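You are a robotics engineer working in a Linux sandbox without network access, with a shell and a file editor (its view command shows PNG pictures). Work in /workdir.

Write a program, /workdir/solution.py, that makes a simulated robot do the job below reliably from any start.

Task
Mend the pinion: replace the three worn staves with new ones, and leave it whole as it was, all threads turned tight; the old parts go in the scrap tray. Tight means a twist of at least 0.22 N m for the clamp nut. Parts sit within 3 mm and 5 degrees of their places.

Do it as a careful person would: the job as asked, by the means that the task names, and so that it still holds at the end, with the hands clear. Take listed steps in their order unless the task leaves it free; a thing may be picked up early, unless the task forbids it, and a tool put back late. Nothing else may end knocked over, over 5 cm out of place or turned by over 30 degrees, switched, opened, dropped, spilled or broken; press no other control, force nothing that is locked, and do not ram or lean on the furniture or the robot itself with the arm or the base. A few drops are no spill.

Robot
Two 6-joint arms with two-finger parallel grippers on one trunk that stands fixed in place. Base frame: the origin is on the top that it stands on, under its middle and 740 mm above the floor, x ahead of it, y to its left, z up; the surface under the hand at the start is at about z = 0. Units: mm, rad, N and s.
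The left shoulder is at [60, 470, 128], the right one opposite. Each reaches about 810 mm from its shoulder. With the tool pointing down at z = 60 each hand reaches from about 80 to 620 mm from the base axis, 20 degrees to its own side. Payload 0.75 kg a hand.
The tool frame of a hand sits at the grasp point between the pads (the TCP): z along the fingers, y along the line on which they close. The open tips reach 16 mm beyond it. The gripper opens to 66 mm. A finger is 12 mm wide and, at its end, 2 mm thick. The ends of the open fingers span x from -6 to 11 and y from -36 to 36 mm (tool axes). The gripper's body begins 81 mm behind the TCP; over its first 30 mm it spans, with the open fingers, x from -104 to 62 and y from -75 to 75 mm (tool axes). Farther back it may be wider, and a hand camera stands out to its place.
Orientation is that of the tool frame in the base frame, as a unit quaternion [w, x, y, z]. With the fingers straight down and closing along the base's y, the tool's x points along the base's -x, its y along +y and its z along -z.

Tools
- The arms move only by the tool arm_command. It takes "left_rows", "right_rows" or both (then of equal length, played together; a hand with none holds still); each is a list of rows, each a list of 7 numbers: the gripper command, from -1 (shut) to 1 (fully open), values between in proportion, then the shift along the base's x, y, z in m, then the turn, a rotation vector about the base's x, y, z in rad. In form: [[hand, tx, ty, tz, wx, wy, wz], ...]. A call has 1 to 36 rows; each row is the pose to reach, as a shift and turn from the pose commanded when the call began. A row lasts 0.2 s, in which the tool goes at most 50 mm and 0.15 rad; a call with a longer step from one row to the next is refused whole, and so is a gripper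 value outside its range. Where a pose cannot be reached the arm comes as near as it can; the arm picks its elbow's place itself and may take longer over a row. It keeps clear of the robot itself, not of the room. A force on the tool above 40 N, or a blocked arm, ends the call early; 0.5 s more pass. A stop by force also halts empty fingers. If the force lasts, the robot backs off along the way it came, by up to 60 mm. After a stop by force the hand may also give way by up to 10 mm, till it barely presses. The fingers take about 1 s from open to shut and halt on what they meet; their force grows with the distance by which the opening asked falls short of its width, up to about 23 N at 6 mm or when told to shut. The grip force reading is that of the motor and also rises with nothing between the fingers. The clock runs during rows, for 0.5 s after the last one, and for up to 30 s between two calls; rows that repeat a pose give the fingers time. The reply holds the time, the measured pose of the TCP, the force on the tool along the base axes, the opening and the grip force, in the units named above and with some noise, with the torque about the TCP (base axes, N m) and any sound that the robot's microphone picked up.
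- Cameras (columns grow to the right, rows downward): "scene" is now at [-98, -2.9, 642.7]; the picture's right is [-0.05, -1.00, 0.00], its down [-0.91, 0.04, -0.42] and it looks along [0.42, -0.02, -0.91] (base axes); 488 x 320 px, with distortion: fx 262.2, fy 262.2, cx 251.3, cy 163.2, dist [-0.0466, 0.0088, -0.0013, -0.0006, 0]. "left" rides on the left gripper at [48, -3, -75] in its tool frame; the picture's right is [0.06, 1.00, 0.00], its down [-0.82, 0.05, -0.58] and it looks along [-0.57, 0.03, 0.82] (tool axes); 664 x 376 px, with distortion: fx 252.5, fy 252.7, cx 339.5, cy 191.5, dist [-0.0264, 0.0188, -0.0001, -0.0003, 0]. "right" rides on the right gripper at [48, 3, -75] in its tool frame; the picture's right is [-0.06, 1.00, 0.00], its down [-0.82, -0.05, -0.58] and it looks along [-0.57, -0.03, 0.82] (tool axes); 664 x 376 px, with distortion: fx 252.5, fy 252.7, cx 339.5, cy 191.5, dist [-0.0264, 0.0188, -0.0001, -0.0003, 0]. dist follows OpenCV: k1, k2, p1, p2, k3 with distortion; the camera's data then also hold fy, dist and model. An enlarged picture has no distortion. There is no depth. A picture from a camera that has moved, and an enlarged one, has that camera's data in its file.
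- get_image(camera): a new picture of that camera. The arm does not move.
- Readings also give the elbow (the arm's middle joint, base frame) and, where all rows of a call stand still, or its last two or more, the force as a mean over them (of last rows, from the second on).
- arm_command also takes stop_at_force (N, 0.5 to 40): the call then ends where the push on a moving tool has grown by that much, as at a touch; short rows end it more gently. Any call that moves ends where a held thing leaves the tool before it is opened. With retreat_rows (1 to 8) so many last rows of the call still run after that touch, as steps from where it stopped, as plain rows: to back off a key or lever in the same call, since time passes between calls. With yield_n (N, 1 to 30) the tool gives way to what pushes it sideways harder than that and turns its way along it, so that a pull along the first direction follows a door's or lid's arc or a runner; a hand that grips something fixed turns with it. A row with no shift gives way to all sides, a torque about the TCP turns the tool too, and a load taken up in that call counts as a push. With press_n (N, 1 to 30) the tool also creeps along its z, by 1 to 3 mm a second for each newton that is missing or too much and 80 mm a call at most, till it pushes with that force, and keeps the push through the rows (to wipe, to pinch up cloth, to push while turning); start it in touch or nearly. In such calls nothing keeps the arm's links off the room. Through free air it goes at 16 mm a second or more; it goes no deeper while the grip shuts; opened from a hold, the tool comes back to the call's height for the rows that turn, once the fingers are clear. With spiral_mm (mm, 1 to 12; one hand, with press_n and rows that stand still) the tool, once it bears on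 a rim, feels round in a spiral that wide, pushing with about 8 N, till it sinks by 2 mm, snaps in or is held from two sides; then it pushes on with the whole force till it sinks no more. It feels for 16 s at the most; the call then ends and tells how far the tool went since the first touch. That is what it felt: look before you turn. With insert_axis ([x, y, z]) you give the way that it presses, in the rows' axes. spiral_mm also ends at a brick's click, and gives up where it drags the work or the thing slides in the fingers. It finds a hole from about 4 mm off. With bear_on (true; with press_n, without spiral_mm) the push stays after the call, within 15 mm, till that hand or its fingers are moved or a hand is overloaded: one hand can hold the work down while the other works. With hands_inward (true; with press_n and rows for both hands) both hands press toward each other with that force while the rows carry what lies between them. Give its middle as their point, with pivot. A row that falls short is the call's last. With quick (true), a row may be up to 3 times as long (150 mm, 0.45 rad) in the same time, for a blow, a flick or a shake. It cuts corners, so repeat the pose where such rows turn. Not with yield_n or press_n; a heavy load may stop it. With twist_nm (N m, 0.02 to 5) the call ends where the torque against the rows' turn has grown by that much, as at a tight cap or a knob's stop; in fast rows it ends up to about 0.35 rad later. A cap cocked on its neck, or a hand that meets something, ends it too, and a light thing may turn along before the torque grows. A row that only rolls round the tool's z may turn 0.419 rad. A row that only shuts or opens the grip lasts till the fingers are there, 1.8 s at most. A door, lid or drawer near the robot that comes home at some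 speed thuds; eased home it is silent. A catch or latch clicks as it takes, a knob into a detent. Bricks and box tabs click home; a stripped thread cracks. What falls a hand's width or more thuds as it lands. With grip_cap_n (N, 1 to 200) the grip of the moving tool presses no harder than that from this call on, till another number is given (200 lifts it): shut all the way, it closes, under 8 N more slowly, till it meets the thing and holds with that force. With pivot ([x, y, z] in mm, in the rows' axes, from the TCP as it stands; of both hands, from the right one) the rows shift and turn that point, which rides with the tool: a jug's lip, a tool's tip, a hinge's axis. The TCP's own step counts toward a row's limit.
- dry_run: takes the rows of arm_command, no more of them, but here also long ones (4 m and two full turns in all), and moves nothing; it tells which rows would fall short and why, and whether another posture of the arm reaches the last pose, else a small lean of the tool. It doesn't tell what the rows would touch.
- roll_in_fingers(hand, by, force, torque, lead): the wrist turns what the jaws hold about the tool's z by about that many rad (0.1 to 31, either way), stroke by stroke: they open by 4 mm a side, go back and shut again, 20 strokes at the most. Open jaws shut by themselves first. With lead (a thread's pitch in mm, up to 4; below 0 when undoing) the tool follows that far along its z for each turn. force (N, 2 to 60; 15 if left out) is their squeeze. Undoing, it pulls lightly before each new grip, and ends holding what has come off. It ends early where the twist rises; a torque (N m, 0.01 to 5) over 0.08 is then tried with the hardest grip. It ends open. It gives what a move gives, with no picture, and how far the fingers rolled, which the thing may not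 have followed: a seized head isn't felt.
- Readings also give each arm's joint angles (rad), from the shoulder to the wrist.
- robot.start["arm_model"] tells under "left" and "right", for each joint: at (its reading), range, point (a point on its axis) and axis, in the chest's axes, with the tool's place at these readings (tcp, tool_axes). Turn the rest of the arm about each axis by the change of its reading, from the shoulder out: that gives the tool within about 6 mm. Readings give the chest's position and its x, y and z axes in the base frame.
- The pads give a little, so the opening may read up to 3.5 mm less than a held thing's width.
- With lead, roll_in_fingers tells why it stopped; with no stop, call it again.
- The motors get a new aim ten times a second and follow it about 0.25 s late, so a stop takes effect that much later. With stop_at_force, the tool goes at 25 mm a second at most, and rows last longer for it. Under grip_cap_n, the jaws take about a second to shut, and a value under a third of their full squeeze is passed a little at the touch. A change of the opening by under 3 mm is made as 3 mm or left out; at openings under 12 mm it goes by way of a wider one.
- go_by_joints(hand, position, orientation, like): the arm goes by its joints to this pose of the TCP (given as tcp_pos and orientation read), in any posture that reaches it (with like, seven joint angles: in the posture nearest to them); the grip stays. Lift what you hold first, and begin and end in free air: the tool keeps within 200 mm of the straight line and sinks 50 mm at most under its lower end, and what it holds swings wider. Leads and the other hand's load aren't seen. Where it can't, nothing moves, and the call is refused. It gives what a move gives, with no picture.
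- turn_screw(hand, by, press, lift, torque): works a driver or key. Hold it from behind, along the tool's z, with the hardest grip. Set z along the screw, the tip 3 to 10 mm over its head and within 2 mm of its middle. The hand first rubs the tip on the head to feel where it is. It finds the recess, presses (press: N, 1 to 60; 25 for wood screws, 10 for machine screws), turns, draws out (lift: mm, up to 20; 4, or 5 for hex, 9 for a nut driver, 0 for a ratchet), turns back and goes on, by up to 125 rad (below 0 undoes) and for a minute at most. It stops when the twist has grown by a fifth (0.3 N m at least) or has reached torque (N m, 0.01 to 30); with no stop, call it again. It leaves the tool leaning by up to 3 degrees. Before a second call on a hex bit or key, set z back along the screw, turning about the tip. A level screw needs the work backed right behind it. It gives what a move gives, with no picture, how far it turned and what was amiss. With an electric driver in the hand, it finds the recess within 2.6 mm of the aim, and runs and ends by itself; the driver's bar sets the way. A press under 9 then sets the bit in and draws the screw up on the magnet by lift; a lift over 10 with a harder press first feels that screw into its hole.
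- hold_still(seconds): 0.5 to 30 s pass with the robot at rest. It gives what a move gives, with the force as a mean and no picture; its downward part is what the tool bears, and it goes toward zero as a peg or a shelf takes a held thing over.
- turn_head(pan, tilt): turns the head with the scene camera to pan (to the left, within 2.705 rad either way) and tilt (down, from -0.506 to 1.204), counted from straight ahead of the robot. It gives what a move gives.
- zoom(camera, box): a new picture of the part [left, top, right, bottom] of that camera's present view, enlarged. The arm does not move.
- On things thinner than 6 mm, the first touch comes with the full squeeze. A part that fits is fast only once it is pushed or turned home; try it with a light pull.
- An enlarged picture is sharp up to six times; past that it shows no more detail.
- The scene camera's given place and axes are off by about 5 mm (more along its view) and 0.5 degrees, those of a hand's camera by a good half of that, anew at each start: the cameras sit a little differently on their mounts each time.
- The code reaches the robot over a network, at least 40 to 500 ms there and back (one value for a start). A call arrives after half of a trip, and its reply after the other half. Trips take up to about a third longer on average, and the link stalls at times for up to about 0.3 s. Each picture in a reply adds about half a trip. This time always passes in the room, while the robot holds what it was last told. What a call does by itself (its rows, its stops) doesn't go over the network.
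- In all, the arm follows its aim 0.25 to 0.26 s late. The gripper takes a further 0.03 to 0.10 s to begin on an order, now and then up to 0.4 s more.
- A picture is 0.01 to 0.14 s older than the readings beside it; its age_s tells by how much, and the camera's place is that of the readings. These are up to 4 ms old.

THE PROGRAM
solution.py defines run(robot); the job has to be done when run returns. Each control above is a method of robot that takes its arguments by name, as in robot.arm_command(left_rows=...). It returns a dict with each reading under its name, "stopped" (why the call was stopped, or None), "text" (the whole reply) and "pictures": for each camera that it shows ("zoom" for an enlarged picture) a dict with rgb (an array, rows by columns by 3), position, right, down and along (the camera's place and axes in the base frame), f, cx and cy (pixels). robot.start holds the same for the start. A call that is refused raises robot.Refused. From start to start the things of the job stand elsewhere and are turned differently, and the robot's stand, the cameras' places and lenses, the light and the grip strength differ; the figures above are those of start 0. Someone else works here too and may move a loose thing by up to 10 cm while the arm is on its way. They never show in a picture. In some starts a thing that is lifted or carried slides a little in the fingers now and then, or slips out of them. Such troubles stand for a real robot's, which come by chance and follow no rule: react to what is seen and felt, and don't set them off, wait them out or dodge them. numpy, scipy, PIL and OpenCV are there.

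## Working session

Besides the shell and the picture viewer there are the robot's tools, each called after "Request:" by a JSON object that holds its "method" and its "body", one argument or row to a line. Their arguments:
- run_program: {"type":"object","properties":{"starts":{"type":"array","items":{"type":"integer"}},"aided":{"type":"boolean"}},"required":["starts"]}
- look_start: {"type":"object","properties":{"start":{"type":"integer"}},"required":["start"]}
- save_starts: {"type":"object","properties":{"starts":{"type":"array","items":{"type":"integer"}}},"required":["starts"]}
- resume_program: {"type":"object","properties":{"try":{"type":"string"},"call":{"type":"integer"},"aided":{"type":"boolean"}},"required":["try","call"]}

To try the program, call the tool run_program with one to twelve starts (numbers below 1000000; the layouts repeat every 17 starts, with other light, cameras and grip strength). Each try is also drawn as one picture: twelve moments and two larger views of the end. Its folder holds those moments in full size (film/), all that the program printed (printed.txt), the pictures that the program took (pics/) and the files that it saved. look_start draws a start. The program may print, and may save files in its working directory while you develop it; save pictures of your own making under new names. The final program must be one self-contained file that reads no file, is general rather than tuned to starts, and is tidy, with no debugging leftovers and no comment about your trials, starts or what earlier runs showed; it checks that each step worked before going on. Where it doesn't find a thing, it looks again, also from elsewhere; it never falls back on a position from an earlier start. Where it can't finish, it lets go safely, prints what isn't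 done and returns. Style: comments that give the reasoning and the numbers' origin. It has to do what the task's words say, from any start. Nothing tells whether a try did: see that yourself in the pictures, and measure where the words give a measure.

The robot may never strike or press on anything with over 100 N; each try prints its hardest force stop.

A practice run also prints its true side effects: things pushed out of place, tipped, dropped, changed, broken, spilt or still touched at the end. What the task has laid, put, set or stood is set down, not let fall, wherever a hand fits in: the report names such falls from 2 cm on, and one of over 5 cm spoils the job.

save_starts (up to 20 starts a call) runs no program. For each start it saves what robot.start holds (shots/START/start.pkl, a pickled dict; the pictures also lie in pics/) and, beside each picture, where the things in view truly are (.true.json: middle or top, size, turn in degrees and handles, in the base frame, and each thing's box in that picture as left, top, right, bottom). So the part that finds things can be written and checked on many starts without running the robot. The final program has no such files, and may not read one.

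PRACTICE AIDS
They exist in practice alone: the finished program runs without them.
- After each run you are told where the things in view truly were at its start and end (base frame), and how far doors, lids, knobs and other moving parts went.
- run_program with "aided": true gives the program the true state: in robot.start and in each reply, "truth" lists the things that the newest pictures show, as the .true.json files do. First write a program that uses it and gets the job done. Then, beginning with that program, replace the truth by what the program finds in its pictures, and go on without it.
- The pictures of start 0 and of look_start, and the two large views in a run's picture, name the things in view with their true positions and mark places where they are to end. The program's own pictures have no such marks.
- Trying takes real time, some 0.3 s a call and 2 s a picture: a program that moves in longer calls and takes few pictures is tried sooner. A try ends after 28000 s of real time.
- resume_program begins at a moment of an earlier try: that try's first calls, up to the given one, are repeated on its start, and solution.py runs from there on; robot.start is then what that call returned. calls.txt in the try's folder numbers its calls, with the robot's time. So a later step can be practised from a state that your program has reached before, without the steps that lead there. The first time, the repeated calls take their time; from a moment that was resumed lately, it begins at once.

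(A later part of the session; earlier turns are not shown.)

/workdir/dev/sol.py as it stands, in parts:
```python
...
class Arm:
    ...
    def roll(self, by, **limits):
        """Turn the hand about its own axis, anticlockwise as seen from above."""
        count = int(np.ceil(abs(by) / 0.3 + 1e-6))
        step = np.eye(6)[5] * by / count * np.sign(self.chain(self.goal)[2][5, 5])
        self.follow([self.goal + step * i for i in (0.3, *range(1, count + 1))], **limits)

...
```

```bash
cd /workdir; cat dev/src/60_staves.py dev/src/70_job.py; cat dev/build.py dev/debug.py dev/y1.py
```

```text
# ---------------------------------------------------------------------------------------------------------------
# The staves

STAVE_HOLD = 79.0                       # the pads' height above its lower tip; any lower and they meet its neighbours
STAVE_WIDTH, STAVE_OPENING = 18.4, 26.0             # the opening as read with a stave, and that to get round one
HOVER = 25.0                            # a stave is lined up this far above its seat
STANDING = [3, 3, 2, 0.01, 0.01, 0.001]             # the doubt about a stave that stands in a hole


def stave_grip(foot, side, lean):
    return with_point_at(foot + STAVE_HOLD * Z, hand_axes(side, lean), PADS)


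class Staves:
    """Carries the worn staves from the opened pinion to the tray, and new ones from the rack to the pinion."""

    def __init__(self, bench):
        self.bench = bench
        self.filled = set(range(8))
        self.tray = self.rack = None
        self.scrapped, self.slots = 0, [-1, 0, 1]

    def foot(self, k, cage=None):
        pos, rot = (cage.pos, cage.rot) if cage else (self.bench.centre, self.bench.axes)
        return pos + rot @ (hole_place(k) + FOOT_Z * Z)

    def see_cage(self, view):
        fit = Fit(view, cage_shape(self.filled), self.bench.centre, self.bench.axes, [3, 3, 3, 0.01, 0.01, 0.02], 4)
        if fit.share < SEEN:
            raise Mishap('the opened pinion does not look as it should')
        return fit

    def find_worn(self):
        """The three greyest staves, by red over blue on their tops, which no shadow changes."""
        centre = self.bench.centre
        arm = self.bench.nearest(centre)
        for side in self.bench.facing(arm, centre) + np.array([0, 1.0, -1.0]):
            view = self.bench.look_down(arm, centre + DISC_Z * Z, side, 190, 1.5)
            cage, warmth = self.see_cage(view), []
            for k in range(8):
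                colours = view.colours(arc_edge(self.foot(k, cage) + (STAVE_L - TENON_L) * Z, 8, ANY, 24)[:, 0])
                warmth.append(np.median(np.log(colours[:, 0] / colours[:, 2])) if len(colours) > 8 else np.nan)
            if np.isfinite(warmth).all() and np.argmax(np.diff(np.sort(warmth))) == 2:
                return sorted(int(k) for k in np.argsort(warmth)[:3])
        raise Trouble('three worn staves could not be told from the others')

    def choose_grip(self, arm, foot, posts, choices):
        """Of (side, lean, cost) the best for gripping a stave there: with room for the hand, in reach and cheap."""
        room = Room(HAND + finger_bodies(STAVE_OPENING), post_points(posts + self.bench.standing(arm)))
        rated = [(min(room.at(*stave_grip(foot, side, lean)), 2.5) - cost, side, lean) for side, lean, cost in choices]
        for _, side, lean in sorted(rated, reverse=True):
            pos, rot = stave_grip(foot, side, lean)
            if room.at(pos, rot) > -2 and arm.reaches(pos, rot) and arm.reaches(pos + (HOVER + 10) * Z, rot):
                return side, lean
        raise Mishap(f'the {arm.side} hand finds no room at a stave')

    def grip_in_cage(self, arm, k):
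        """The fingers close along the ring, give or take 35 degrees, with the camera outside it."""
        centre, axes = self.bench.centre, self.bench.axes
        posts = [(centre + axes @ foot, r, max(low, 80), high) for foot, r, low, high in cage_posts(self.filled - {k})]
        radial = bearing(self.foot(k) - centre)
        return self.choose_grip(arm, self.foot(k), posts, [
            (radial + skew, lean, abs(skew) + 2.5 * abs(lean))
            for skew in np.arange(-6, 7) * 0.1 for lean in np.arange(-6, 4) * 0.1])

    def take(self, arm, foot, side, lean):
        """Grip the stave that stands at about `foot`, and draw it out."""
        arm.opening = STAVE_OPENING
        self.bench.use(arm).travel(*stave_grip(foot + 35 * Z, side, lean), CLEAR_Z)
        fit = locate(arm.look(foot + 70 * Z, 2), stave_shape, foot, LEVEL, STANDING, 8)
        if fit.share < SEEN:
            raise Mishap('the stave was not seen')
        foot = fit.pos + (fit.rot[:, 2] - Z) * STAVE_HOLD
        arm.place(*stave_grip(foot + 32 * Z, side, lean), point=PADS)
        arm.lower(*stave_grip(foot, side, lean))
        arm.seize(fit.pos, fit.rot, STAVE_WIDTH)
        arm.lift(HOVER, 3)

    @staticmethod
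    def see_held(arm, view):
        """Find how the stave lies in the hand, and mask it in the view."""
        arm.see_held(view, stave_shape)
        view.hide(stave_corners(*arm.in_base(*arm.held)), 3)

    # Out

    @staticmethod
    def laying(arm, middle, side):
        """The poses that lay the held stave down along `side`: with its tip on the floor the hand sinks in an arc
        about that, and the stave swivels between the pads until its middle is 15 mm from lying."""
        foot, axes = arm.held
        length, lean = np.linalg.norm(foot - PADS), np.arctan2(-axes[0, 2], -axes[2, 2])
        tip = middle - heading(side) * 46 + 3 * Z
        return [with_point_at(tip + length * (np.cos(tilt) * Z + np.sin(tilt) * heading(side)), hand_axes(side, hand), PADS)
                for tilt, hand in np.linspace((0.4, lean + 0.4), (1.22, 0.15), 5)]

    def scrap(self, k):
        bench = self.bench
        self.tray = self.tray or bench.find_oblong('tray', TRAY, 28)
        (place, yaw), arm = self.tray, bench.nearest(self.tray[0])
        if not arm.held:
            self.take(arm, self.foot(k), *self.grip_in_cage(arm, k))
            self.filled.discard(k)
        view = bench.look_down(arm, place + 20 * Z, bench.facing(arm, place), 300, height=CARRY_Z)
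        self.see_held(arm, view)
        fit = locate(view, tray_shape, place, turn(yaw * Z), [4, 4, 3, 0.01, 0.01, 0.1], 30, np.radians([-10, -5, 0, 5, 10]))
        if fit.share < 0.75:            # two of its four sides can be met by chance
            self.tray = None
            raise Mishap('the tray is not where it was')
        self.tray = place, yaw = fit.pos, yaw_of(fit.rot)
        room = Room(HAND, post_points(bench.standing(arm) + [(bench.centre, 85.0, 0.0, 170.0)]))
        # The wrist leans toward the robot rather than toward whatever stands behind the tray.
        for quarter in sorted(range(4), key=lambda i: np.cos(yaw + i * np.pi / 2) + 0.6 * (i % 2)):
            side, lane = yaw + quarter * np.pi / 2, (-1, 1, 0)[self.scrapped % 3] * (45 if quarter % 2 else 27)
            poses = self.laying(arm, place + heading(side + np.pi / 2) * lane + TRAY_FLOOR_Z * Z, side)
            if all(arm.reaches(*pose) and room.at(*pose) > 10 for pose in poses):
                break
        else:
            raise Trouble('the hand finds no room over the tray')
        pos, rot = poses[0]
        arm.travel(pos + 45 * Z, rot, 200)
        for pose in poses:
            arm.glide(*pose, 5)
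        arm.fingers(32)
        arm.lift(50)
        self.scrapped += 1

    # In

    def take_new(self, arm, lean):
        bench, (place, yaw) = self.bench, self.rack
        feet = [place + heading(yaw) * RACK_PITCH * slot + RACK_FOOT_Z * Z for slot in self.slots]
        view = bench.look_down(arm, feet[0] + 50 * Z, bench.facing(arm, place), 220, 1.5)
        fit = locate(view, stave_shape, feet[0], LEVEL, STANDING, 25)
        if fit.share < SEEN:
            self.rack = None
            raise Mishap('the rack is not where it was')
        posts = [post for foot in feet[1:] for post in stave_posts(foot + fit.pos - feet[0])]
        side, _ = self.choose_grip(arm, fit.pos, posts + [(bench.centre, 80.0, 0.0, 165.0)], [
            (bench.facing(arm, fit.pos) + skew, lean, 0.5 * abs(skew)) for skew in np.arange(-12, 13) * 0.25])
        self.take(arm, fit.pos, side, lean)
        self.slots.pop(0)

    def renew(self, k):
        bench = self.bench
        self.rack = self.rack or bench.find_oblong('rack', RACK, 10)
        arm = bench.nearest(self.rack[0])
        side, lean = self.grip_in_cage(arm, k)
        if not arm.held:
            self.take_new(arm, lean)
        rot = hand_axes(side, lean)
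        arm.travel(*arm.holding_at(self.foot(k) + (HOVER + 8) * Z, rot), CARRY_Z)       # 8 in case it has slid
        view = arm.look(self.foot(k) + 60 * Z, 1.7)
        self.see_held(arm, view)
        foot = self.foot(k, self.see_cage(view))
        arm.place(*arm.holding_at(foot + (TENON_L + 7) * Z, rot), 0.7, arm.held[0], 6)
        for height in (3, -4):
            arm.glide(*arm.holding_at(foot + height * Z, rot), 2.5)
            if arm.lag()[2] > 3.5 - min(height, 0):
                arm.jiggle()
            if arm.lag()[2] > 4.5 - min(height, 0):
                raise Mishap('the new stave does not go into its hole')
        arm.ease()
        arm.fingers(STAVE_OPENING)
        arm.lift(35, 5)
        self.filled.add(k)
        fit = locate(arm.look(foot + 70 * Z, 2), stave_shape, foot, LEVEL, [3, 3, 4, 0.05, 0.05, 0.001], 6)
        if fit.share < SEEN or np.linalg.norm(fit.pos - foot) > 4.5:
            raise Trouble('a new stave does not stand in its hole')


# ---------------------------------------------------------------------------------------------------------------
# The job

def come_clear(arm):
    """After a mishap: keep what is still held, else open the fingers, and rise out of the work."""
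    if not arm.holds():
        arm.fingers(min(max(arm.width + 8, STAVE_OPENING), WIDEST))
    pos, rot = arm.target()
    arm.glide(*arm.within_reach(pos + 30 * Z, rot), 5)


def attempt(bench, step, *details):
    """Do a step. Each begins from what it finds, so that it can be begun again after a mishap."""
    for left in reversed(range(4)):
        try:
            return step(*details)
        except (Mishap, bench.robot.Refused):
            if not left:
                raise
            if bench.out:
                come_clear(bench.out)


def mend(bench):
    """Does the job, and before each step yields what is undone if that step fails."""
    yield 'nothing is done'
    bench.survey()
    clamp, staves = Clamp(bench), Staves(bench)
    yield 'the nut is not off'
    attempt(bench, clamp.nut_off)
    yield 'the top disc is not off'
    attempt(bench, clamp.disc_off)
    yield 'the worn staves are not all in the tray'
    worn = attempt(bench, staves.find_worn)
    for k in worn:
        attempt(bench, staves.scrap, k)
    yield 'the new staves are not all in'
    for k in worn:
        attempt(bench, staves.renew, k)
    yield 'the top disc is not back'
    attempt(bench, clamp.disc_on)
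    yield 'the nut is not back on'
    attempt(bench, clamp.nut_on)
    yield 'the nut is not tight'
    attempt(bench, clamp.tighten)


def run(robot):
    bench, undone = Bench(robot), None
    try:
        for undone in mend(bench):
            pass
        bench.use(None)
        print('The pinion is mended.')
    except (Trouble, robot.Refused) as trouble:
        print(f'Not finished: {undone}, nor what comes after it ({trouble}).')
"""build.py [experiment.py [state.pkl]] -> solution.py"""
import sys, glob, base64, zlib
src = ''.join(open(f).read() for f in sorted(glob.glob('/workdir/dev/src/*.py')))
open('/workdir/dev/sol.py', 'w').write(src)
if len(sys.argv) > 1:
    src += open('/workdir/dev/debug.py').read()
    if len(sys.argv) > 2:
        src += f'\nSTATE = {base64.b64encode(zlib.compress(open(sys.argv[2], "rb").read()))!r}\nCLOCK[0] = {int(sys.argv[2][:-4].split("_")[-1])}\n'
    else: src += '\nSTATE = None\n'
    src += open(sys.argv[1]).read()
    src += '''
_run = run
def run(robot):
    try: main(Spy(robot))
    except Exception: say(traceback.format_exc()); print(traceback.format_exc()[-200:])
    finally: dump()
'''
compile(src, 'solution.py', 'exec')
open('/workdir/solution.py', 'w').write(src)


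# ---- development only ----
import pickle, traceback, base64
np.set_printoptions(linewidth=220, suppress=True, precision=2)
PNG = True; TXT = []; VIEWS = []; CLOCK = [0, 0]
def say(*a): TXT.append(f'[{CLOCK[0]} {CLOCK[1]:.0f}s] ' + ' '.join(f'{x:.2f}' if isinstance(x, (float, np.floating)) else str(x) for x in a))
def keep(tag, view, **extra):
    ok, png = cv2.imencode('.png', view.rgb.astype(np.uint8)) if PNG else cv2.imencode('.jpg', view.rgb.astype(np.uint8), [1, 93])
    VIEWS.append(dict(tag=tag, call=CLOCK[0], png=png, eye=view.eye, rot=view.rot, focal=view.focal, centre=view.centre, dist=view.dist,
                      clear=np.packbits(view.clear > .5), **extra))
def dump():
    pickle.dump(VIEWS, open('views.pkl', 'wb')); open('say.txt', 'w').write('\n'.join(TXT) + '\n')
class Spy:
    def __init__(s, robot): s._r = robot; s.start = robot.start; s.Refused = robot.Refused; s.truth = robot.start.get('truth')
    def __getattr__(s, name):
        if name.startswith('_'): raise AttributeError(name)
        def call(**k):
            r = getattr(s._r, name)(**k); CLOCK[0] += 1; CLOCK[1] = r.get('clock', CLOCK[1])
            if 'truth' in r: s.truth = r['truth']
            if r.get('stopped'): say('STOPPED', name, r['stopped'])
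            odd = [l for l in r['text'].split('\n') if not any(l.startswith(p) for p in ('clock', 'left_', 'right_', 'chest', 'head', 'left joints', 'right joints', 'taken')) and 'it has an f' not in l]
            if odd: say('TEXT', name, odd)
            return r
        return call
def truth(robot, name): return [t for t in robot.truth if t['name'] == name]
def tell(tag, a):
    p, R = a.target()
    say(tag, a.side[0], 'pos', a.pos, 'defl', a.pos - p, np.degrees(rotvec(a.rot @ R.T)), 'w', a.width, 'f', np.array(a.reply[a.side + '_force']), 't', a.torque, 'j7', a.joints[5])
def scene_zoom(robot, point, zoom=5, tag='scene'):
    v = View(robot.get_image(camera='scene')['pictures']['scene']) if not hasattr(scene_zoom, 'v') else scene_zoom.v
    scene_zoom.v = v
    z = View(robot.zoom(camera='scene', box=v.box(point, zoom))['pictures']['zoom']); keep(tag, z); return z
def state_save(name, obj):
    class P(pickle.Pickler):
        def persistent_id(s, o): return 'robot' if isinstance(o, Spy) else ('cls:' + o.__name__ if isinstance(o, type) and globals().get(o.__name__) is o and o.__module__ == View.__module__ else None)
        def reducer_override(s, o):
            if type(o).__module__ == View.__module__ and not isinstance(o, (type, Spy)) and hasattr(o, '__dict__') and not callable(o):
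                return (object.__new__, (type(o),), o.__dict__)
            return NotImplemented
    P(open(f'state_{name}_{CLOCK[0]}.pkl', 'wb')).dump(obj); say('CHECKPOINT', name)
def state_load(robot, path):
    class U(pickle.Unpickler):
        def persistent_load(s, i): return robot if i == 'robot' else globals()[i[4:]]
    import io, zlib
    return U(io.BytesIO(zlib.decompress(base64.b64decode(STATE)))).load()

import sys as _sys, time as _time
def _caller(d=2):
    f = _sys._getframe(d)
    while f.f_code.co_name.startswith(('<', '_')) and f.f_back: f = f.f_back
    return f.f_code.co_name + '<' + f.f_back.f_code.co_name
def _report(view, shape, fit, pos, rot, who):
    say('FIT', who, fit.pos, 'moved', fit.pos - pos, np.degrees(rotvec(fit.rot @ rot.T)), f'share {fit.share:.2f} n {fit.count}')
    if VIEWS and VIEWS[-1].get('id') == id(view.rgb) and VIEWS[-1]['call'] == CLOCK[0]:
        VIEWS[-1]['pts'] = np.vstack([VIEWS[-1]['pts'], posed(view, shape, fit.pos, fit.rot)[:, 0]])
    else: keep(who.split('<')[0], view, pts=posed(view, shape, fit.pos, fit.rot)[:, 0], id=id(view.rgb), prior=(pos, rot), fit=(fit.pos, fit.rot))
_locate = locate; _inside = [0]
def locate(view, shape, pos, rot, *a, **k):
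    _inside[0] += 1
    try: fit = _locate(view, shape, pos, rot, *a, **k)
    finally: _inside[0] -= 1
    _report(view, shape, fit, pos, rot, _caller()); return fit
_fit = Fit.__init__
def _init(self, view, shape, pos, rot, *a, **k):
    _fit(self, view, shape, pos, rot, *a, **k)
    if not _inside[0]: _report(view, shape, self, pos, rot, _caller())
Fit.__init__ = _init
def _trace(cls, name, after):
    f = getattr(cls, name)
    def _g(self, *a, **k):
        c0 = CLOCK[0]; r = f(self, *a, **k); after(self, a, k, r, CLOCK[0] - c0, _caller()); return r
    setattr(cls, name, _g)
def _arm(name):
    def _after(a, args, k, r, n, who):
        if who.split('<')[0] in ('lift', 'lower', 'place', 'touch', 'twist', 'travel', 'ease'): return
        say(f'  {a.side[0]}.{name}', *[x for x in args[:1] if np.ndim(x) == 0], f'({n})', who.split('<')[0], 'pos', a.pos.round(1), 'lag', a.lag().round(1), 'w', a.width, f'tz {a.torque[2]:.2f}', '' if r is None else r)
    _trace(Arm, name, _after)
for _n in ('place', 'lift', 'lower', 'glide', 'roll', 'twist', 'touch', 'fingers', 'jiggle', 'travel', 'ease'): _arm(_n)
_trace(Arm, 'calibrate', lambda a, args, k, r, n, who: say('CAL', a.side, r, np.degrees(a.zeros), a.shift, a.eye))
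_trace(Staves, 'choose_grip', lambda s, args, k, r, n, who: say('GRIP', args[0].side, args[1], np.degrees(r)))
_trace(Staves, 'find_worn', lambda s, args, k, r, n, who: say('WORN', r))
_trace(Bench, 'free_spot', lambda s, args, k, r, n, who: say('SPOT', r))
_trace(Bench, 'find_oblong', lambda s, args, k, r, n, who: say('OBLONG', args[0], r[0], np.degrees(r[1])))

_mishap = Trouble.__init__
def _tinit(self, *a): Exception.__init__(self, *a); say('!!', type(self).__name__, *a, _caller())
Trouble.__init__ = _tinit
_attempt = attempt
def attempt(bench, step, *d):
    say('==', step.__name__, *d, f'real {_time.time() - _T0:.0f}')
    OBJ[type(step.__self__).__name__] = step.__self__
    if CHECK and not (bench.out and bench.out.held): state_save(step.__name__ + ''.join(map(str, d)), (bench, OBJ.get('Clamp'), OBJ.get('Staves')))
    return _attempt(bench, step, *d)
_T0 = _time.time(); OBJ = {}; CHECK = True
_trace(Arm, 'see_held', lambda a, args, k, r, n, who: say('HELD', a.held[0], np.degrees(rotvec(upright(-a.held[1][:, 2])))))
#_trace(Arm, 'seize', lambda a, args, k, r, n, who: say('SEIZED', a.held[0], np.degrees(rotvec(upright(-a.held[1][:, 2])))))
def main(robot):
    _run(robot)
```

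```bash
cd /workdir; ls runs | tail -8; ls runs/026_start3; grep -n "==\|!!\|OBLONG\|SPOT" runs/026_start3/say.txt; grep -n "" runs/026_start3/say.txt | awk -F'[][ ]' '$2>=284 && $2<=305' | cut -c1-220
```

```text
024_start2
024_start3
024_start4
025_start0
025_start1
025_start3
026_start1
026_start3
calls.txt
film
film.png
pics
printed.txt
say.txt
solution.py
state__g_156.pkl
state_disc_off_133.pkl
state_disc_on_285.pkl
state_nut_off_28.pkl
state_nut_on_321.pkl
state_renew2_214.pkl
state_renew4_238.pkl
state_renew7_262.pkl
state_scrap2_158.pkl
state_scrap4_179.pkl
state_scrap7_196.pkl
state_tighten_414.pkl
views.pkl
34:[28 62s] SPOT [ 86. 231.   0.]
35:[28 62s] == nut_off real 50
37:[29 62s] SPOT [239. 339.   0.]
120:[133 339s] == disc_off real 279
136:[156 391s] == _g real 321
141:[158 396s] == scrap 2 real 324
144:[160 402s] OBLONG tray [ 176. -216.    0.] 120.00
164:[179 452s] == scrap 4 real 366
185:[196 497s] == scrap 7 real 408
206:[214 548s] == renew 2 real 452
209:[216 554s] OBLONG rack [356. 249.   0.] 85.00
231:[238 600s] == renew 4 real 496
254:[262 651s] == renew 7 real 537
277:[285 706s] == disc_on real 583
285:[292 727s] !! Mishap the fingers shut to 0 mm, not to 41 seize<disc_on
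311:[321 790s] == nut_on real 650
387:[414 1030s] == tighten real 817
275:[284 706s]   l.lift 35 (1) renew pos [237.1   6.4 149.4] lag [-0.7 -0.5  0.8] w 26.20 tz 0.07 
276:[285 706s] FIT renew<attempt [238.45   5.02  27.22] moved [-0.12 -0.31  0.43] [0.01 0.2  0.  ] share 0.85 n 90
277:[285 706s] == disc_on real 583
278:[285 706s] CHECKPOINT disc_on
279:[287 715s]   l.travel (2) look_down pos [ 77.2 240.1 129.7] lag [0.2 0.8 1.2] w 26.20 tz -0.01 
280:[288 715s] FIT see_disc<find_disc [ 86.67 230.27   0.02] moved [-0.12  0.35  0.02] [-0.37  0.07 77.73] share 0.94 n 251
281:[289 719s]   l.travel (1) come_down pos [ 88.8 228.7  66.3] lag [-0.5  0.8  0.3] w 65.90 tz -0.03 
282:[290 721s]   l.place (1) come_down pos [ 89.3 228.2  63.9] lag [0. 0. 0.] w 65.90 tz -0.01 
283:[291 724s]   l.lower (1) come_down pos [ 89.3 225.9  37. ] lag [ 0.1 -1.9  1. ] w 65.90 tz 0.07 
284:[292 727s]   l.fingers 0 (1) seize pos [ 89.6 225.9  37. ] lag [ 0.4 -2.   1. ] w 0.00 tz -0.05 
285:[292 727s] !! Mishap the fingers shut to 0 mm, not to 41 seize<disc_on
286:[293 729s]   l.fingers 26.00 (1) come_clear pos [ 89.7 225.3  36.9] lag [ 0.5 -2.5  0.9] w 25.90 tz -0.06 
287:[294 731s]   l.glide (1) come_clear pos [ 89.2 227.3  67.7] lag [-0.  -0.6  1.6] w 25.90 tz -0.01 
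288:[295 734s]   l.travel (1) look_down pos [ 75.7 238.7 130.2] lag [-1.1 -0.9  1.6] w 25.90 tz 0.07 
289:[296 734s] FIT see_disc<find_disc [ 85.21 240.15   1.04] moved [-1.46  9.88  1.01] [ 0.96  0.01 79.56] share 0.24 n 61
290:[297 740s]   l.travel (1) use pos [288.6 398.8 320.3] lag [-1.4 -1.2  0.3] w 25.90 tz -0.03 
291:[299 745s]   l.travel (1) look_down pos [144.2 234.7 128.3] lag [-1.7  0.4 -0.3] w 25.90 tz -0.02 
292:[300 745s] FIT see_disc<find_disc [155.1  227.4   -0.01] moved [-2.9  -0.6  -0.01] [-0.07 -0.07 79.13] share 0.88 n 230
293:[301 749s]   l.travel (1) come_down pos [157.4 226.5  65.1] lag [-0.6  1.2 -0.9] w 65.90 tz 0.02 
294:[302 751s]   l.place (1) come_down pos [158.1 224.5  63.9] lag [0. 0. 0.] w 65.90 tz 0.04 
295:[303 753s]   l.lower (1) come_down pos [158.5 225.4  37.2] lag [0.6 0.  1.2] w 65.90 tz 0.02 
296:[304 756s]   l.fingers 0 (1) seize pos [158.8 225.5  37.2] lag [0.8 0.1 1.2] w 41.30 tz -0.01 
297:[305 761s]   l.travel (1) disc_on pos [207.4  39.5 216.3] lag [ 0.1  0.1 -0.5] w 41.30 tz -0.02 
```

```bash
cd /workdir; cat dev/vw.py; grep -n "tighten" runs/026_start3/say.txt | cut -c1-200 | tail -40; grep -n "tighten" runs/026_start1/say.txt | cut -c1-200 | tail -24
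```

```text
import sys, glob, pickle
sys.path.insert(0, '/workdir/dev')
from sol import *
np.set_printoptions(linewidth=200, suppress=True, precision=2)
def last(k=-1): return sorted(glob.glob('/workdir/runs/*'))[k]
def views(run=None):
    out = []
    for d in pickle.load(open((run or last()) + '/views.pkl', 'rb')):
        rgb = cv2.imdecode(d['png'], 1)
        v = View(dict(rgb=rgb, position=d['eye'], right=d['rot'][:, 0], down=d['rot'][:, 1], along=d['rot'][:, 2], f=d['focal'][0], fy=d['focal'][1], cx=d['centre'][0], cy=d['centre'][1], dist=d['dist']))
        v.clear = np.unpackbits(d['clear'])[:rgb.shape[0] * rgb.shape[1]].reshape(rgb.shape[:2]).astype(np.float32)
        v.tag = d['tag']; v.d = d; out.append(v)
    return out
def show(v, pts=None, scale=1, gamma=.8, mask=True, col=(0, 255, 0), label=True):
    im = (255 * (v.rgb / 255) ** gamma).astype(np.uint8)
    if mask:
        e = cv2.morphologyEx((v.clear > .5).astype(np.uint8), cv2.MORPH_GRADIENT, np.ones((2, 2))) > 0; im[e] = (0, 160, 255)
    im = cv2.resize(im, None, fx=scale, fy=scale, interpolation=cv2.INTER_CUBIC if scale > 1 else cv2.INTER_AREA)
    if pts is not None:
        if pts.ndim == 3: pts = pts[:, 0]
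        for u in v.pixels(pts):
            if np.all(np.abs(u) < 5000): cv2.circle(im, tuple(int(((x + .5) * scale - .5) * 16) for x in u), 12, col, -1, cv2.LINE_AA, 4)
    if label and hasattr(v, 'tag'): cv2.putText(im, f"{v.tag} {v.d['call']}", (4, 14), 0, .5, (255, 255, 255), 1, cv2.LINE_AA)
    return im
def sheet(ims, cols=2, out='/workdir/pics/m.png'):
    H = max(i.shape[0] for i in ims); W = max(i.shape[1] for i in ims); rows = -(-len(ims) // cols)
    M = np.zeros((rows * H, min(cols, len(ims)) * W, 3), np.uint8)
    for k, i in enumerate(ims): M[k // cols * H:k // cols * H + i.shape[0], k % cols * W:k % cols * W + i.shape[1]] = i
    cv2.imwrite(out, M[..., ::-1])
def load_state(path):
    import sol
    class U(pickle.Unpickler):
        def persistent_load(s, i): return None if i == 'robot' else getattr(sol, i[4:])
    return U(open(path, 'rb')).load()
if __name__ == '__main__':
    # vw.py run cols scale tagprefix...
    run = last() if sys.argv[1] == '-' else sys.argv[1]
    V = [v for v in views(run) if len(sys.argv) < 5 or any(v.tag.startswith(t) or str(v.d['call']) == t for t in sys.argv[4:])]
    sheet([show(v, v.d.get('pts'), float(sys.argv[3])) for v in V], int(sys.argv[2])); print([(v.tag, v.d['call']) for v in V])
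387:[414 1030s] == tighten real 817
388:[414 1030s] CHECKPOINT tighten
395:[424 1056s]   l.roll -0.12 (1) tighten pos [204.3  41.8 178.1] lag [0.2 0.2 1.7] w 33.90 tz 0.03 
396:[425 1058s]   l.roll -0.12 (1) tighten pos [204.7  39.8 178.7] lag [ 0.5 -1.8  2.3] w 33.90 tz 0.00 
397:[426 1059s]   l.roll -0.12 (1) tighten pos [204.9  40.6 178.8] lag [ 0.7 -1.   2.4] w 33.90 tz 0.01 
398:[427 1061s]   l.roll -0.12 (1) tighten pos [205.   40.7 178.9] lag [ 0.8 -0.9  2.4] w 33.90 tz -0.02 
399:[428 1062s]   l.roll -0.12 (1) tighten pos [205.2  40.7 178.9] lag [ 1.  -0.8  2.5] w 34.20 tz 0.07 
400:[429 1064s]   l.roll -0.12 (1) tighten pos [205.6  40.8 178.7] lag [ 1.4 -0.8  2.2] w 34.20 tz 0.08 
401:[430 1066s]   l.roll -0.12 (1) tighten pos [205.6  41.1 178.7] lag [ 1.4 -0.4  2.2] w 34.20 tz 0.09 
402:[431 1067s]   l.roll -0.12 (1) tighten pos [205.7  40.9 178.8] lag [ 1.4 -0.6  2.4] w 34.20 tz 0.13 
403:[432 1069s]   l.roll -0.12 (1) tighten pos [205.7  40.8 178.9] lag [ 1.5 -0.7  2.5] w 34.20 tz 0.12 
404:[433 1070s]   l.roll -0.12 (1) tighten pos [206.   41.  178.9] lag [ 1.8 -0.5  2.5] w 34.20 tz 0.11 
405:[434 1072s]   l.roll -0.12 (1) tighten pos [206.3  41.  179.1] lag [ 2.  -0.5  2.6] w 34.20 tz -0.04 
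406:[435 1073s]   l.roll -0.12 (1) tighten pos [206.2  40.8 179.1] lag [ 2.  -0.6  2.6] w 34.20 tz 0.15 
407:[436 1075s]   l.roll -0.12 (1) tighten pos [206.7  41.1 179.6] lag [ 2.5 -0.4  3.1] w 34.20 tz 0.12 
408:[437 1076s]   l.roll -0.12 (1) tighten pos [206.8  40.7 179.6] lag [ 2.6 -0.7  3.2] w 34.20 tz 0.12 
409:[438 1078s]   l.roll -0.12 (1) tighten pos [206.7  40.8 180. ] lag [ 2.5 -0.6  3.5] w 33.90 tz 0.08 
410:[439 1080s]   l.roll -0.12 (1) tighten pos [206.7  40.  180.8] lag [ 2.5 -1.4  4.3] w 34.20 tz 0.03 
411:[440 1081s]   l.roll -0.12 (1) tighten pos [206.6  39.9 180.8] lag [ 2.4 -1.5  4.3] w 34.20 tz 0.11 
412:[441 1083s]   l.roll -0.12 (1) tighten pos [206.5  39.9 180.8] lag [ 2.4 -1.5  4.3] w 34.20 tz 0.11 
413:[442 1084s]   l.roll -0.12 (1) tighten pos [206.2  39.4 180.7] lag [ 2.  -2.   4.3] w 34.20 tz 0.00 
414:[443 1086s]   l.roll -0.12 (1) tighten pos [206.1  39.4 180.7] lag [ 1.9 -2.   4.3] w 34.20 tz 0.07 
415:[444 1087s]   l.roll -0.12 (1) tighten pos [206.2  38.4 180.7] lag [ 2.1 -2.9  4.2] w 34.60 tz 0.34 
416:[445 1089s]   l.roll -0.12 (1) tighten pos [206.   38.2 180.7] lag [ 1.8 -3.2  4.3] w 34.60 tz 0.70 
417:[446 1091s]   l.roll 0.40 (1) tighten pos [205.5  40.  180. ] lag [ 1.3 -1.4  3.5] w 33.90 tz -0.08 
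418:[447 1092s]   l.fingers 66.00 (1) tighten pos [205.2  40.7 179.8] lag [ 1.  -0.7  3.3] w 65.90 tz -0.08 
403:[453 1102s]   r.roll -0.12 (1) tighten pos [244.2  -9.8 179.3] lag [1.2 0.3 2.8] w 34.00 tz -0.03 
404:[454 1104s]   r.roll -0.12 (1) tighten pos [244.   -8.7 179. ] lag [1.  1.4 2.5] w 34.00 tz -0.02 
405:[455 1105s]   r.roll -0.12 (1) tighten pos [243.5  -9.8 178.8] lag [0.5 0.3 2.3] w 34.00 tz 0.08 
406:[456 1107s]   r.roll -0.12 (1) tighten pos [243.3  -8.9 178.9] lag [0.3 1.1 2.5] w 34.00 tz 0.10 
407:[457 1109s]   r.roll -0.12 (1) tighten pos [243.7  -8.8 179. ] lag [0.6 1.2 2.5] w 34.00 tz 0.02 
408:[458 1110s]   r.roll -0.12 (1) tighten pos [244.   -8.3 178.9] lag [0.9 1.8 2.5] w 34.00 tz 0.10 
409:[459 1112s]   r.roll -0.12 (1) tighten pos [244.1  -8.3 178.9] lag [1.1 1.7 2.5] w 34.00 tz 0.12 
410:[460 1113s]   r.roll -0.12 (1) tighten pos [244.4  -8.4 179.1] lag [1.3 1.6 2.6] w 34.00 tz 0.12 
411:[461 1115s]   r.roll -0.12 (1) tighten pos [244.5  -8.4 179.1] lag [1.4 1.6 2.6] w 34.00 tz 0.07 
412:[462 1117s]   r.roll -0.12 (1) tighten pos [245.1  -9.1 179.5] lag [2.  0.9 3. ] w 34.00 tz 0.15 
413:[463 1118s]   r.roll -0.12 (1) tighten pos [244.7  -8.5 178. ] lag [1.5 1.6 1.5] w 34.00 tz 0.15 
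414:[464 1120s]   r.roll -0.12 (1) tighten pos [244.8  -9.5 177.8] lag [1.6 0.5 1.4] w 34.00 tz 0.07 
415:[465 1121s]   r.roll -0.12 (1) tighten pos [244.8  -9.6 178. ] lag [1.7 0.4 1.5] w 34.00 tz 0.11 
416:[466 1123s]   r.roll -0.12 (1) tighten pos [244.8  -9.7 178. ] lag [1.6 0.4 1.5] w 34.00 tz 0.06 
417:[467 1125s]   r.roll -0.12 (1) tighten pos [244.8  -9.6 178. ] lag [1.6 0.4 1.5] w 34.00 tz 0.06 
418:[468 1126s]   r.roll -0.12 (1) tighten pos [244.8 -10.1 177.9] lag [1.6 0.  1.4] w 34.00 tz 0.07 
419:[469 1128s]   r.roll -0.12 (1) tighten pos [244.7 -10.7 178. ] lag [ 1.5 -0.7  1.5] w 34.00 tz 0.09 
420:[470 1129s]   r.roll -0.12 (1) tighten pos [244.3 -10.8 179. ] lag [ 1.1 -0.8  2.5] w 34.00 tz 0.08 
421:[471 1131s]   r.roll -0.12 (1) tighten pos [244.9  -9.9 178.8] lag [1.7 0.2 2.3] w 34.00 tz 0.10 
422:[472 1133s]   r.roll -0.12 (1) tighten pos [245.4  -9.6 178.4] lag [2.1 0.5 1.9] w 34.00 tz 0.08 
423:[473 1134s]   r.roll -0.12 (1) tighten pos [245.4  -9.8 178.2] lag [2.2 0.3 1.7] w 34.40 tz 0.25 
424:[474 1136s]   r.roll -0.12 (1) tighten pos [245.4  -9.9 178.4] lag [2.1 0.2 1.9] w 34.80 tz 1.36 
425:[475 1138s]   r.roll 0.40 (1) tighten pos [244.5 -10.3 178.5] lag [ 1.3 -0.2  2. ] w 34.00 tz 0.05 
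426:[476 1140s]   r.fingers 66.00 (1) tighten pos [244.3 -10.2 178.9] lag [ 1.1 -0.1  2.4] w 65.90 tz 0.07 
```

```bash
cd /workdir; for s in 1 3; do echo start $s; grep -n "see_nut\|==\|comes_along" runs/026_start$s/say.txt | cut -c1-190 | grep -v "scrap\|renew"; grep -c "roll.*spin" runs/026_start$s/say.txt; grep -c "roll.*tighten" runs/026_start$s/say.txt; done; awk -F'[][ ]' '$2>=340 && $2<=372' runs/026_start3/say.txt | cut -c1-170
```

```text
start 1
35:[28 64s] == nut_off real 51
39:[31 69s] FIT see_nut<find_nut [243.13  -8.86 151.58] moved [-0.07  0.59 -0.42] [-0.36 -1.5  90.09] share 0.72 n 229
86:[82 217s] FIT see_nut<find_nut [243.44  -8.87 159.81] moved [ 0.32 -0.01  0.74] [-0.06 -1.53 85.56] share 0.77 n 247
91:[91 242s]   r.twist 2.55 (2) comes_along pos [241.7  -8.4 181.5] lag [-1.2  0.   0.7] w 53.30 tz -0.10 
92:[92 244s]   r.lift 6.15 (1) comes_along pos [241.7  -8.5 181.4] lag [-1.2 -0.1 -5.6] w 53.30 tz -0.01 
93:[93 245s]   r.lift -5.56 (1) comes_along pos [241.6  -8.5 181.4] lag [-1.2 -0.   0. ] w 53.30 tz -0.06 
94:[94 247s]   r.fingers 66.00 (1) comes_along pos [242.   -8.  180.5] lag [-1.   1.2 -0.9] w 65.90 tz -0.09 
96:[96 253s] FIT see_nut<find_nut [243.07  -8.99 160.94] moved [-0.37 -0.12  1.12] [ 0.27 -0.76 51.54] share 0.74 n 245
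101:[105 280s]   r.twist 3.15 (2) comes_along pos [242.2  -8.6 181.5] lag [-0.3 -0.  -0.4] w 53.30 tz -0.09 
102:[106 282s]   r.lift 5.09 (1) comes_along pos [242.3  -7.6 185.3] lag [-0.2  1.  -1.7] w 53.30 tz -0.08 
110:[120 313s] == disc_off real 247
126:[144 368s] == _g real 298
267:[281 696s] == disc_on real 561
290:[309 765s] == nut_on real 612
293:[311 770s] FIT see_nut<find_nut [ 358.92 -145.38   -1.17] moved [-0.36 -0.88 -1.17] [ -0.17  -1.04 102.78] share 0.71 n 228
304:[330 820s]   r.twist -3.14 (2) comes_along pos [243.3 -11.1 183. ] lag [-0.3 -0.4  2. ] w 53.30 tz 0.00 
305:[331 822s]   r.lift 7.47 (1) comes_along pos [243.5 -10.9 183.2] lag [-0.1 -0.2 -5.3] w 53.30 tz 0.07 
306:[332 823s]   r.lift -5.29 (1) comes_along pos [243.5 -11.1 183.2] lag [-0.1 -0.3  0. ] w 53.30 tz 0.03 
307:[333 825s]   r.fingers 66.00 (1) comes_along pos [243.9 -10.8 183.3] lag [ 0.3  0.3 -1.9] w 65.90 tz 0.04 
309:[335 831s] FIT see_nut<find_nut [243.23  -8.8  160.96] moved [-0.    0.03 -0.57] [ 0.43 -0.88 13.78] share 0.67 n 224
359:[404 1009s] == tighten real 782
362:[406 1015s] FIT see_nut<find_nut [243.35  -9.1  152.58] moved [ 0.12 -0.3  -1.48] [ -0.58  -0.76 153.39] share 0.76 n 242
428:[478 1143s] FIT see_nut<find_nut [242.99  -9.25 151.4 ] moved [-0.36 -0.15 -0.45] [ 0.36 -0.66 39.82] share 0.74 n 250
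20
55
start 3
35:[28 62s] == nut_off real 50
39:[31 68s] FIT see_nut<find_nut [203.77  40.96 150.66] moved [ 0.37  0.21 -1.34] [-1.   -0.13 89.68] share 0.69 n 221
86:[86 218s] FIT see_nut<find_nut [203.89  40.98 159.44] moved [0.12 0.03 1.56] [-0.5  -0.77 21.68] share 0.74 n 242
91:[94 240s]   l.twist 2.54 (2) comes_along pos [203.6  40.6 182.4] lag [-0.4 -1.1  1.9] w 53.10 tz -0.08 
92:[95 242s]   l.lift 7.43 (1) comes_along pos [203.6  40.7 182.6] lag [-0.4 -0.9 -5.2] w 53.10 tz 0.05 
93:[96 244s]   l.lift -5.22 (1) comes_along pos [203.7  40.6 182.6] lag [-0.4 -1.1 -0. ] w 53.10 tz -0.02 
94:[97 245s]   l.fingers 66.00 (1) comes_along pos [203.7  39.9 182.5] lag [-0.4 -2.2 -0.2] w 65.90 tz 0.03 
96:[99 251s] FIT see_nut<find_nut [203.76  41.13 160.33] moved [-0.13  0.15  0.88] [ -1.04   0.87 167.23] share 0.65 n 217
101:[107 276s]   l.twist 3.15 (2) comes_along pos [203.7  40.9 183.9] lag [-0.2 -1.   2.6] w 53.10 tz -0.02 
102:[108 278s]   l.lift 8.06 (1) comes_along pos [203.8  40.8 184.1] lag [-0.1 -1.  -5.2] w 53.10 tz -0.01 
103:[109 280s]   l.lift -5.25 (1) comes_along pos [203.8  40.8 184. ] lag [-0.1 -1.  -0.1] w 53.10 tz 0.02 
104:[110 282s]   l.fingers 66.00 (1) comes_along pos [203.8  40.1 183.7] lag [ 0.7 -1.3 -0.8] w 65.90 tz 0.01 
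106:[112 288s] FIT see_nut<find_nut [203.74  40.86 161.2 ] moved [-0.02 -0.27  0.87] [ -1.14   0.78 167.28] share 0.70 n 234
111:[118 308s]   l.twist 3.14 (2) comes_along pos [203.8  42.4 183.3] lag [-0.1  0.8  1.1] w 53.10 tz -0.03 
112:[119 310s]   l.lift 6.58 (1) comes_along pos [204.4  40.1 193.7] lag [ 0.5 -1.4  4.9] w 53.10 tz -0.02 
120:[133 339s] == disc_off real 279
136:[156 391s] == _g real 321
277:[285 706s] == disc_on real 583
311:[321 790s] == nut_on real 650
314:[323 796s] FIT see_nut<find_nut [241.87 337.49  -0.67] moved [ 0.16  0.3  -0.67] [-0.66 -0.77 94.72] share 0.73 n 235
325:[334 829s]   l.twist -3.14 (2) comes_along pos [202.2  39.4 185.8] lag [ 0.2 -0.6  1.7] w 53.10 tz -0.04 
326:[335 831s]   l.lift 7.18 (1) comes_along pos [202.1  39.2 186. ] lag [ 0.2 -0.9 -5.3] w 53.10 tz 0.00 
327:[336 833s]   l.lift -5.27 (1) comes_along pos [202.2  39.3 186.1] lag [ 0.2 -0.8  0.1] w 53.10 tz 0.04 
328:[337 834s]   l.fingers 66.00 (1) comes_along pos [202.2  38.9 186.2] lag [-0.4 -0.5 -0.2] w 65.90 tz 0.07 
330:[339 840s] FIT see_nut<find_nut [203.71  40.89 160.58] moved [ 0.17 -0.3  -1.08] [ -1.17  -0.04 129.55] share 0.69 n 230
387:[414 1030s] == tighten real 817
390:[416 1036s] FIT see_nut<find_nut [203.97  40.89 151.47] moved [ 0.26  0.   -1.45] [-0.91 -0.08 96.88] share 0.74 n 236
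420:[449 1096s] FIT see_nut<find_nut [204.05  40.85 151.04] moved [ 0.08 -0.04 -0.43] [ -0.92   0.04 167.26] share 0.57 n 190
21
23
[340 844s]   l.travel (1) come_down pos [204.4  40.3 216.9] lag [0.5 0.1 1.4] w 65.90 tz -0.07 
[344 852s]   l.place (4) come_down pos [202.8  39.4 213.2] lag [-0.5 -0.3 -0.1] w 65.90 tz 0.01 
[345 854s]   l.lower (1) come_down pos [202.   41.5 187.1] lag [-1.9  1.3  1.6] w 65.90 tz -0.08 
[346 856s]   l.fingers 34.00 (1) stand_fork pos [202.1  41.6 187.3] lag [-1.8  1.3  1.8] w 33.90 tz -0.10 
[347 859s]   l.roll -1.17 (1) spin pos [201.3  41.1 187.4] lag [-2.5  0.9  1.8] w 34.20 tz 0.10 
[348 861s]   l.fingers 66.00 (1) end_stroke pos [201.6  41.1 187.5] lag [-2.2  0.8  1.9] w 65.90 tz 0.06 
[349 864s]   l.roll 3.69 (1) stand_fork pos [201.6  40.1 189.4] lag [-2.3 -0.3  3.8] w 65.90 tz -0.03 
[353 872s]   l.place (4) stand_fork pos [204.1  42.7 187.5] lag [0.1 0.5 0.8] w 65.90 tz -0.02 
[354 874s]   l.fingers 34.00 (1) stand_fork pos [204.2  42.4 188.3] lag [0.2 0.2 1.7] w 33.90 tz 0.00 
[355 878s]   l.roll -3.69 (1) spin pos [201.8  38.6 189.4] lag [-2.1 -3.5  2.8] w 33.90 tz 0.09 
[356 880s]   l.fingers 66.00 (1) end_stroke pos [202.6  38.8 187.6] lag [-1.3 -3.3  1. ] w 65.90 tz 0.06 
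[357 884s]   l.roll 3.69 (1) stand_fork pos [202.5  39.9 187.8] lag [-1.5 -2.3  1.1] w 65.90 tz -0.04 
[361 892s]   l.place (4) stand_fork pos [202.9  40.9 183.6] lag [-0.4 -0.3 -0.4] w 65.90 tz 0.02 
[362 894s]   l.fingers 34.00 (1) stand_fork pos [202.8  40.6 183.8] lag [-0.5 -0.6 -0.3] w 33.90 tz 0.05 
[363 898s]   l.roll -3.69 (1) spin pos [201.9  39.3 184.3] lag [-1.3 -1.8  0.3] w 34.20 tz 0.06 
[364 900s]   l.fingers 66.00 (1) end_stroke pos [202.   39.4 184.4] lag [-1.1 -1.7  0.3] w 65.90 tz 0.06 
[365 904s]   l.roll 3.69 (1) stand_fork pos [203.2  38.9 185.8] lag [-0.1 -2.3  1.8] w 65.90 tz -0.05 
[369 912s]   l.place (4) stand_fork pos [203.8  41.2 186. ] lag [-0.1 -0.1  0.8] w 65.90 tz 0.01 
[370 914s]   l.fingers 34.00 (1) stand_fork pos [203.5  41.1 186.2] lag [-0.3 -0.3  1. ] w 33.90 tz -0.06 
[371 918s]   l.roll -3.69 (1) spin pos [201.7  39.3 186.8] lag [-2.  -1.9  1.6] w 34.20 tz 0.08 
[372 920s]   l.fingers 66.00 (1) end_stroke pos [201.8  39.3 186.9] lag [-2.  -1.9  1.7] w 65.90 tz -0.05 
```

```bash
cd /workdir; sed -n 141,205p runs/026_start3/say.txt | cut -c1-170; ls runs/026_start3/film; cat runs/026_start3/printed.txt
```

```text
[158 396s] == scrap 2 real 324
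[158 396s] CHECKPOINT scrap2
[159 402s]   l.travel (1) use pos [288.4 397.9 321.6] lag [-1.6 -2.1  1.6] w 65.90 tz 0.06 
[160 402s] OBLONG tray [ 176. -216.    0.] 120.00
[160 402s] GRIP right [203.6   90.75  28.  ] [112.7   -5.73]
[161 409s]   r.travel (1) take pos [205.2  86.  151.1] lag [-0.1 -0.8  1.5] w 25.90 tz 0.04 
[162 409s] FIT take<scrap [204.03  90.55  27.55] moved [ 0.43 -0.19 -0.45] [ 0.2  -0.14  0.  ] share 0.87 n 97
[166 417s]   r.place (4) take pos [205.5  85.7 145.7] lag [ 0.  -0.3 -0.2] w 25.90 tz 0.03 
[167 420s]   r.lower (1) take pos [205.1  86.8 117. ] lag [-0.4  0.5  2.8] w 25.90 tz 0.06 
[168 422s]   r.fingers 0 (1) seize pos [205.   86.9 117.2] lag [-0.4  0.5  3. ] w 18.20 tz 0.09 
[169 425s]   r.lift 25.00 (1) take pos [204.9  88.7 139.9] lag [-0.6  2.4  0.7] w 18.20 tz 0.03 
[170 431s]   r.travel (1) look_down pos [ 128.6 -236.9  251.6] lag [-1.2  1.   3.8] w 18.20 tz 0.05 
[171 431s] FIT see_held<_g [ 2.56 -0.38  9.47] moved [-0.94 -0.38  1.47] [-0.49  0.18 -0.04] share 0.89 n 68
[171 431s] HELD [-6.    0.32 91.05] [0.44 5.51 0.  ]
[171 431s] FIT scrap<attempt [ 165.41 -207.25   -5.7 ] moved [-10.59   8.75  -5.7 ] [-0.01 -0.14  0.25] share 0.86 n 68
[172 437s]   r.travel (1) scrap pos [ 196.7 -203.8  134.3] lag [0.7 2.2 2.4] w 18.20 tz -0.05 
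[173 440s]   r.glide (1) scrap pos [ 196.6 -203.3   89.4] lag [0.6 2.8 2.4] w 18.20 tz -0.06 
[174 442s]   r.glide (1) scrap pos [ 189.6 -190.7   82.4] lag [1.  2.7 3.7] w 18.20 tz 0.05 
[175 444s]   r.glide (1) scrap pos [ 182.7 -179.2   71.5] lag [0.5 3.2 4. ] w 18.20 tz -0.05 
[176 446s]   r.glide (1) scrap pos [ 178.1 -168.9   58.1] lag [1.  4.8 4.2] w 18.20 tz -0.04 
[177 448s]   r.glide (1) scrap pos [ 174.1 -161.9   42.6] lag [0.6 5.6 4.1] w 18.20 tz 0.05 
[178 450s]   r.fingers 32 (1) scrap pos [ 174.2 -162.3   42.5] lag [0.3 2.2 2.3] w 32.30 tz -0.06 
[179 452s]   r.lift 50 (1) scrap pos [ 174.  -162.5   90.8] lag [0.  2.  0.6] w 32.30 tz 0.06 
[179 452s] == scrap 4 real 366
[179 452s] CHECKPOINT scrap4
[179 452s] GRIP right [153.4   40.94  28.  ] [179.78   5.73]
[180 458s]   r.travel (1) take pos [155.2  41.5 151.5] lag [-0.9  0.5  1.2] w 26.20 tz -0.03 
[181 458s] FIT take<scrap [153.44  40.73  27.43] moved [ 0.03 -0.21 -0.57] [ 0.03  0.24 -0.  ] share 0.84 n 89
[183 463s]   r.place (2) take pos [156.4  40.7 148.7] lag [-0.  -0.   0.8] w 26.20 tz 0.00 
[184 466s]   r.lower (1) take pos [156.6  42.4 115.4] lag [0.1 1.7 0.7] w 26.20 tz -0.03 
[185 467s]   r.fingers 0 (1) seize pos [156.5  42.6 114.7] lag [ 0.1  2.  -0. ] w 18.60 tz 0.06 
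[186 470s]   r.lift 25.00 (1) take pos [156.3  42.2 139.2] lag [-0.1  1.6 -0.5] w 18.60 tz -0.02 
[187 477s]   r.travel (1) look_down pos [ 121.4 -230.6  244.5] lag [1.1 0.7 2.5] w 18.60 tz 0.05 
[188 477s] FIT see_held<_g [ 2.81 -0.69  9.16] moved [-0.69 -0.69  1.16] [ 0.16  0.31 -0.02] share 0.86 n 65
[188 477s] HELD [11.49 -0.91 87.67] [-0.46 -6.27  0.  ]
[188 477s] FIT scrap<attempt [ 166.32 -215.99   -6.48] moved [ 0.91 -8.74 -0.78] [-0.06  0.03 -0.54] share 0.91 n 69
[189 483s]   r.travel (1) scrap pos [ 149.4 -239.7  128.2] lag [-0.4  1.8  0.2] w 18.60 tz -0.05 
[190 486s]   r.glide (1) scrap pos [ 149.1 -237.6   86.3] lag [-0.7  3.9  3.3] w 18.60 tz -0.06 
[191 488s]   r.glide (1) scrap pos [ 142.  -225.9   78.1] lag [-1.1  3.8  3. ] w 18.20 tz -0.11 
[192 490s]   r.glide (1) scrap pos [ 137.  -215.8   68.5] lag [-0.3  3.8  4.1] w 18.20 tz -0.10 
[193 492s]   r.glide (1) scrap pos [ 132.2 -207.8   54.8] lag [-0.5  3.8  3.5] w 18.20 tz -0.12 
[194 494s]   r.glide (1) scrap pos [ 129.1 -200.7   38.4] lag [-0.5  5.3  1.9] w 18.20 tz -0.06 
[195 495s]   r.fingers 32 (1) scrap pos [ 129.1 -200.9   38.2] lag [-0.9  3.4  1.5] w 32.30 tz -0.02 
[196 497s]   r.lift 50 (1) scrap pos [ 128.  -203.6   86.4] lag [-2.   0.7 -0.3] w 32.30 tz 0.07 
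[196 497s] == scrap 7 real 408
[196 497s] CHECKPOINT scrap7
[196 497s] GRIP right [238.62   5.26  28.  ] [-45.22   5.73]
[198 508s]   r.travel (2) take pos [238.9   6.8 152.7] lag [ 2.1 -0.3  2.4] w 26.20 tz -0.05 
[199 508s] FIT take<scrap [238.83   5.11  28.48] moved [ 0.21 -0.15  0.48] [0.03 0.05 0.  ] share 0.80 n 85
[201 512s]   r.place (2) take pos [237.2   7.2 147.4] lag [ 0.1  0.1 -0.2] w 26.20 tz 0.09 
[202 515s]   r.lower (1) take pos [237.7   8.1 115.4] lag [ 0.7  1.1 -0.4] w 26.20 tz -0.01 
[203 517s]   r.fingers 0 (1) seize pos [237.7   8.5 115.5] lag [ 0.7  1.6 -0.2] w 18.20 tz 0.00 
[204 520s]   r.lift 25.00 (1) take pos [237.6   8.5 141.3] lag [0.6 1.5 0.5] w 18.20 tz 0.02 
[205 527s]   r.travel (1) look_down pos [ 120.2 -237.9  242.4] lag [-0.6  1.4  1.2] w 18.20 tz 0.08 
[206 527s] FIT see_held<_g [ 3.28 -0.15 11.97] moved [-0.22 -0.15  3.97] [-0.08  0.08  0.01] share 0.86 n 65
[206 527s] HELD [11.67 -0.04 90.28] [ 0.21 -5.69  0.  ]
[206 527s] FIT scrap<attempt [ 137.39 -223.52   -7.9 ] moved [-28.93  -7.52  -1.43] [-0.05  0.09 -0.28] share 0.79 n 71
[207 533s]   r.travel (1) scrap pos [ 142.1 -230.7  129.1] lag [-1.7  4.2  0.1] w 18.20 tz -0.05 
[208 536s]   r.glide (1) scrap pos [ 143.2 -231.    84.6] lag [-0.6  3.9  0.6] w 18.20 tz -0.04 
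[209 538s]   r.glide (1) scrap pos [ 137.1 -219.2   78.5] lag [0.2 3.4 2.7] w 18.20 tz -0.04 
[210 540s]   r.glide (1) scrap pos [ 132.  -209.5   68.3] lag [1.  2.6 3.5] w 18.20 tz 0.01 
[211 542s]   r.glide (1) scrap pos [ 127.1 -200.7   52.9] lag [0.9 3.  1.6] w 18.20 tz -0.05 
[212 544s]   r.glide (1) scrap pos [ 126.  -195.9   41.3] lag [3.  2.1 5.4] w 18.20 tz -0.07 
[213 546s]   r.fingers 32 (1) scrap pos [ 124.6 -192.6   39.1] lag [1.6 2.6 3.1] w 32.30 tz -0.06 
[214 548s]   r.lift 50 (1) scrap pos [ 123.4 -195.6   87.1] lag [ 0.5 -0.5  1.1] w 32.30 tz 0.03 
00_0s.png
01_36s.png
02_79s.png
03_117s.png
04_170s.png
05_276s.png
06_386s.png
07_584s.png
08_686s.png
09_780s.png
10_967s.png
11_1101s.png
The pinion is mended.
```

```bash
cd /workdir; python3 dev/vw.py runs/026_start3 2 1 scrap 168 185 186 202 203 204
```

```text
Traceback (most recent call last):
  File "/workdir/dev/vw.py", line 39, in <module>
    sheet([show(v, v.d.get('pts'), float(sys.argv[3])) for v in V], int(sys.argv[2])); print([(v.tag, v.d['call']) for v in V])
    ~~~~~^^^^^^^^^^^^^^^^^^^^^^^^^^^^^^^^^^^^^^^^^^^^^^^^^^^^^^^^^^^^^^^^^^^^^^^^^^^^
  File "/workdir/dev/vw.py", line 26, in sheet
    H = max(i.shape[0] for i in ims); W = max(i.shape[1] for i in ims); rows = -(-len(ims) // cols)
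ValueError: max() iterable argument is empty
```

```bash
cd /workdir; python3 dev/vw.py runs/026_start3 1 1.4 171 188 206
```

```text
[('see_held', 171), ('see_held', 188), ('see_held', 206)]
```

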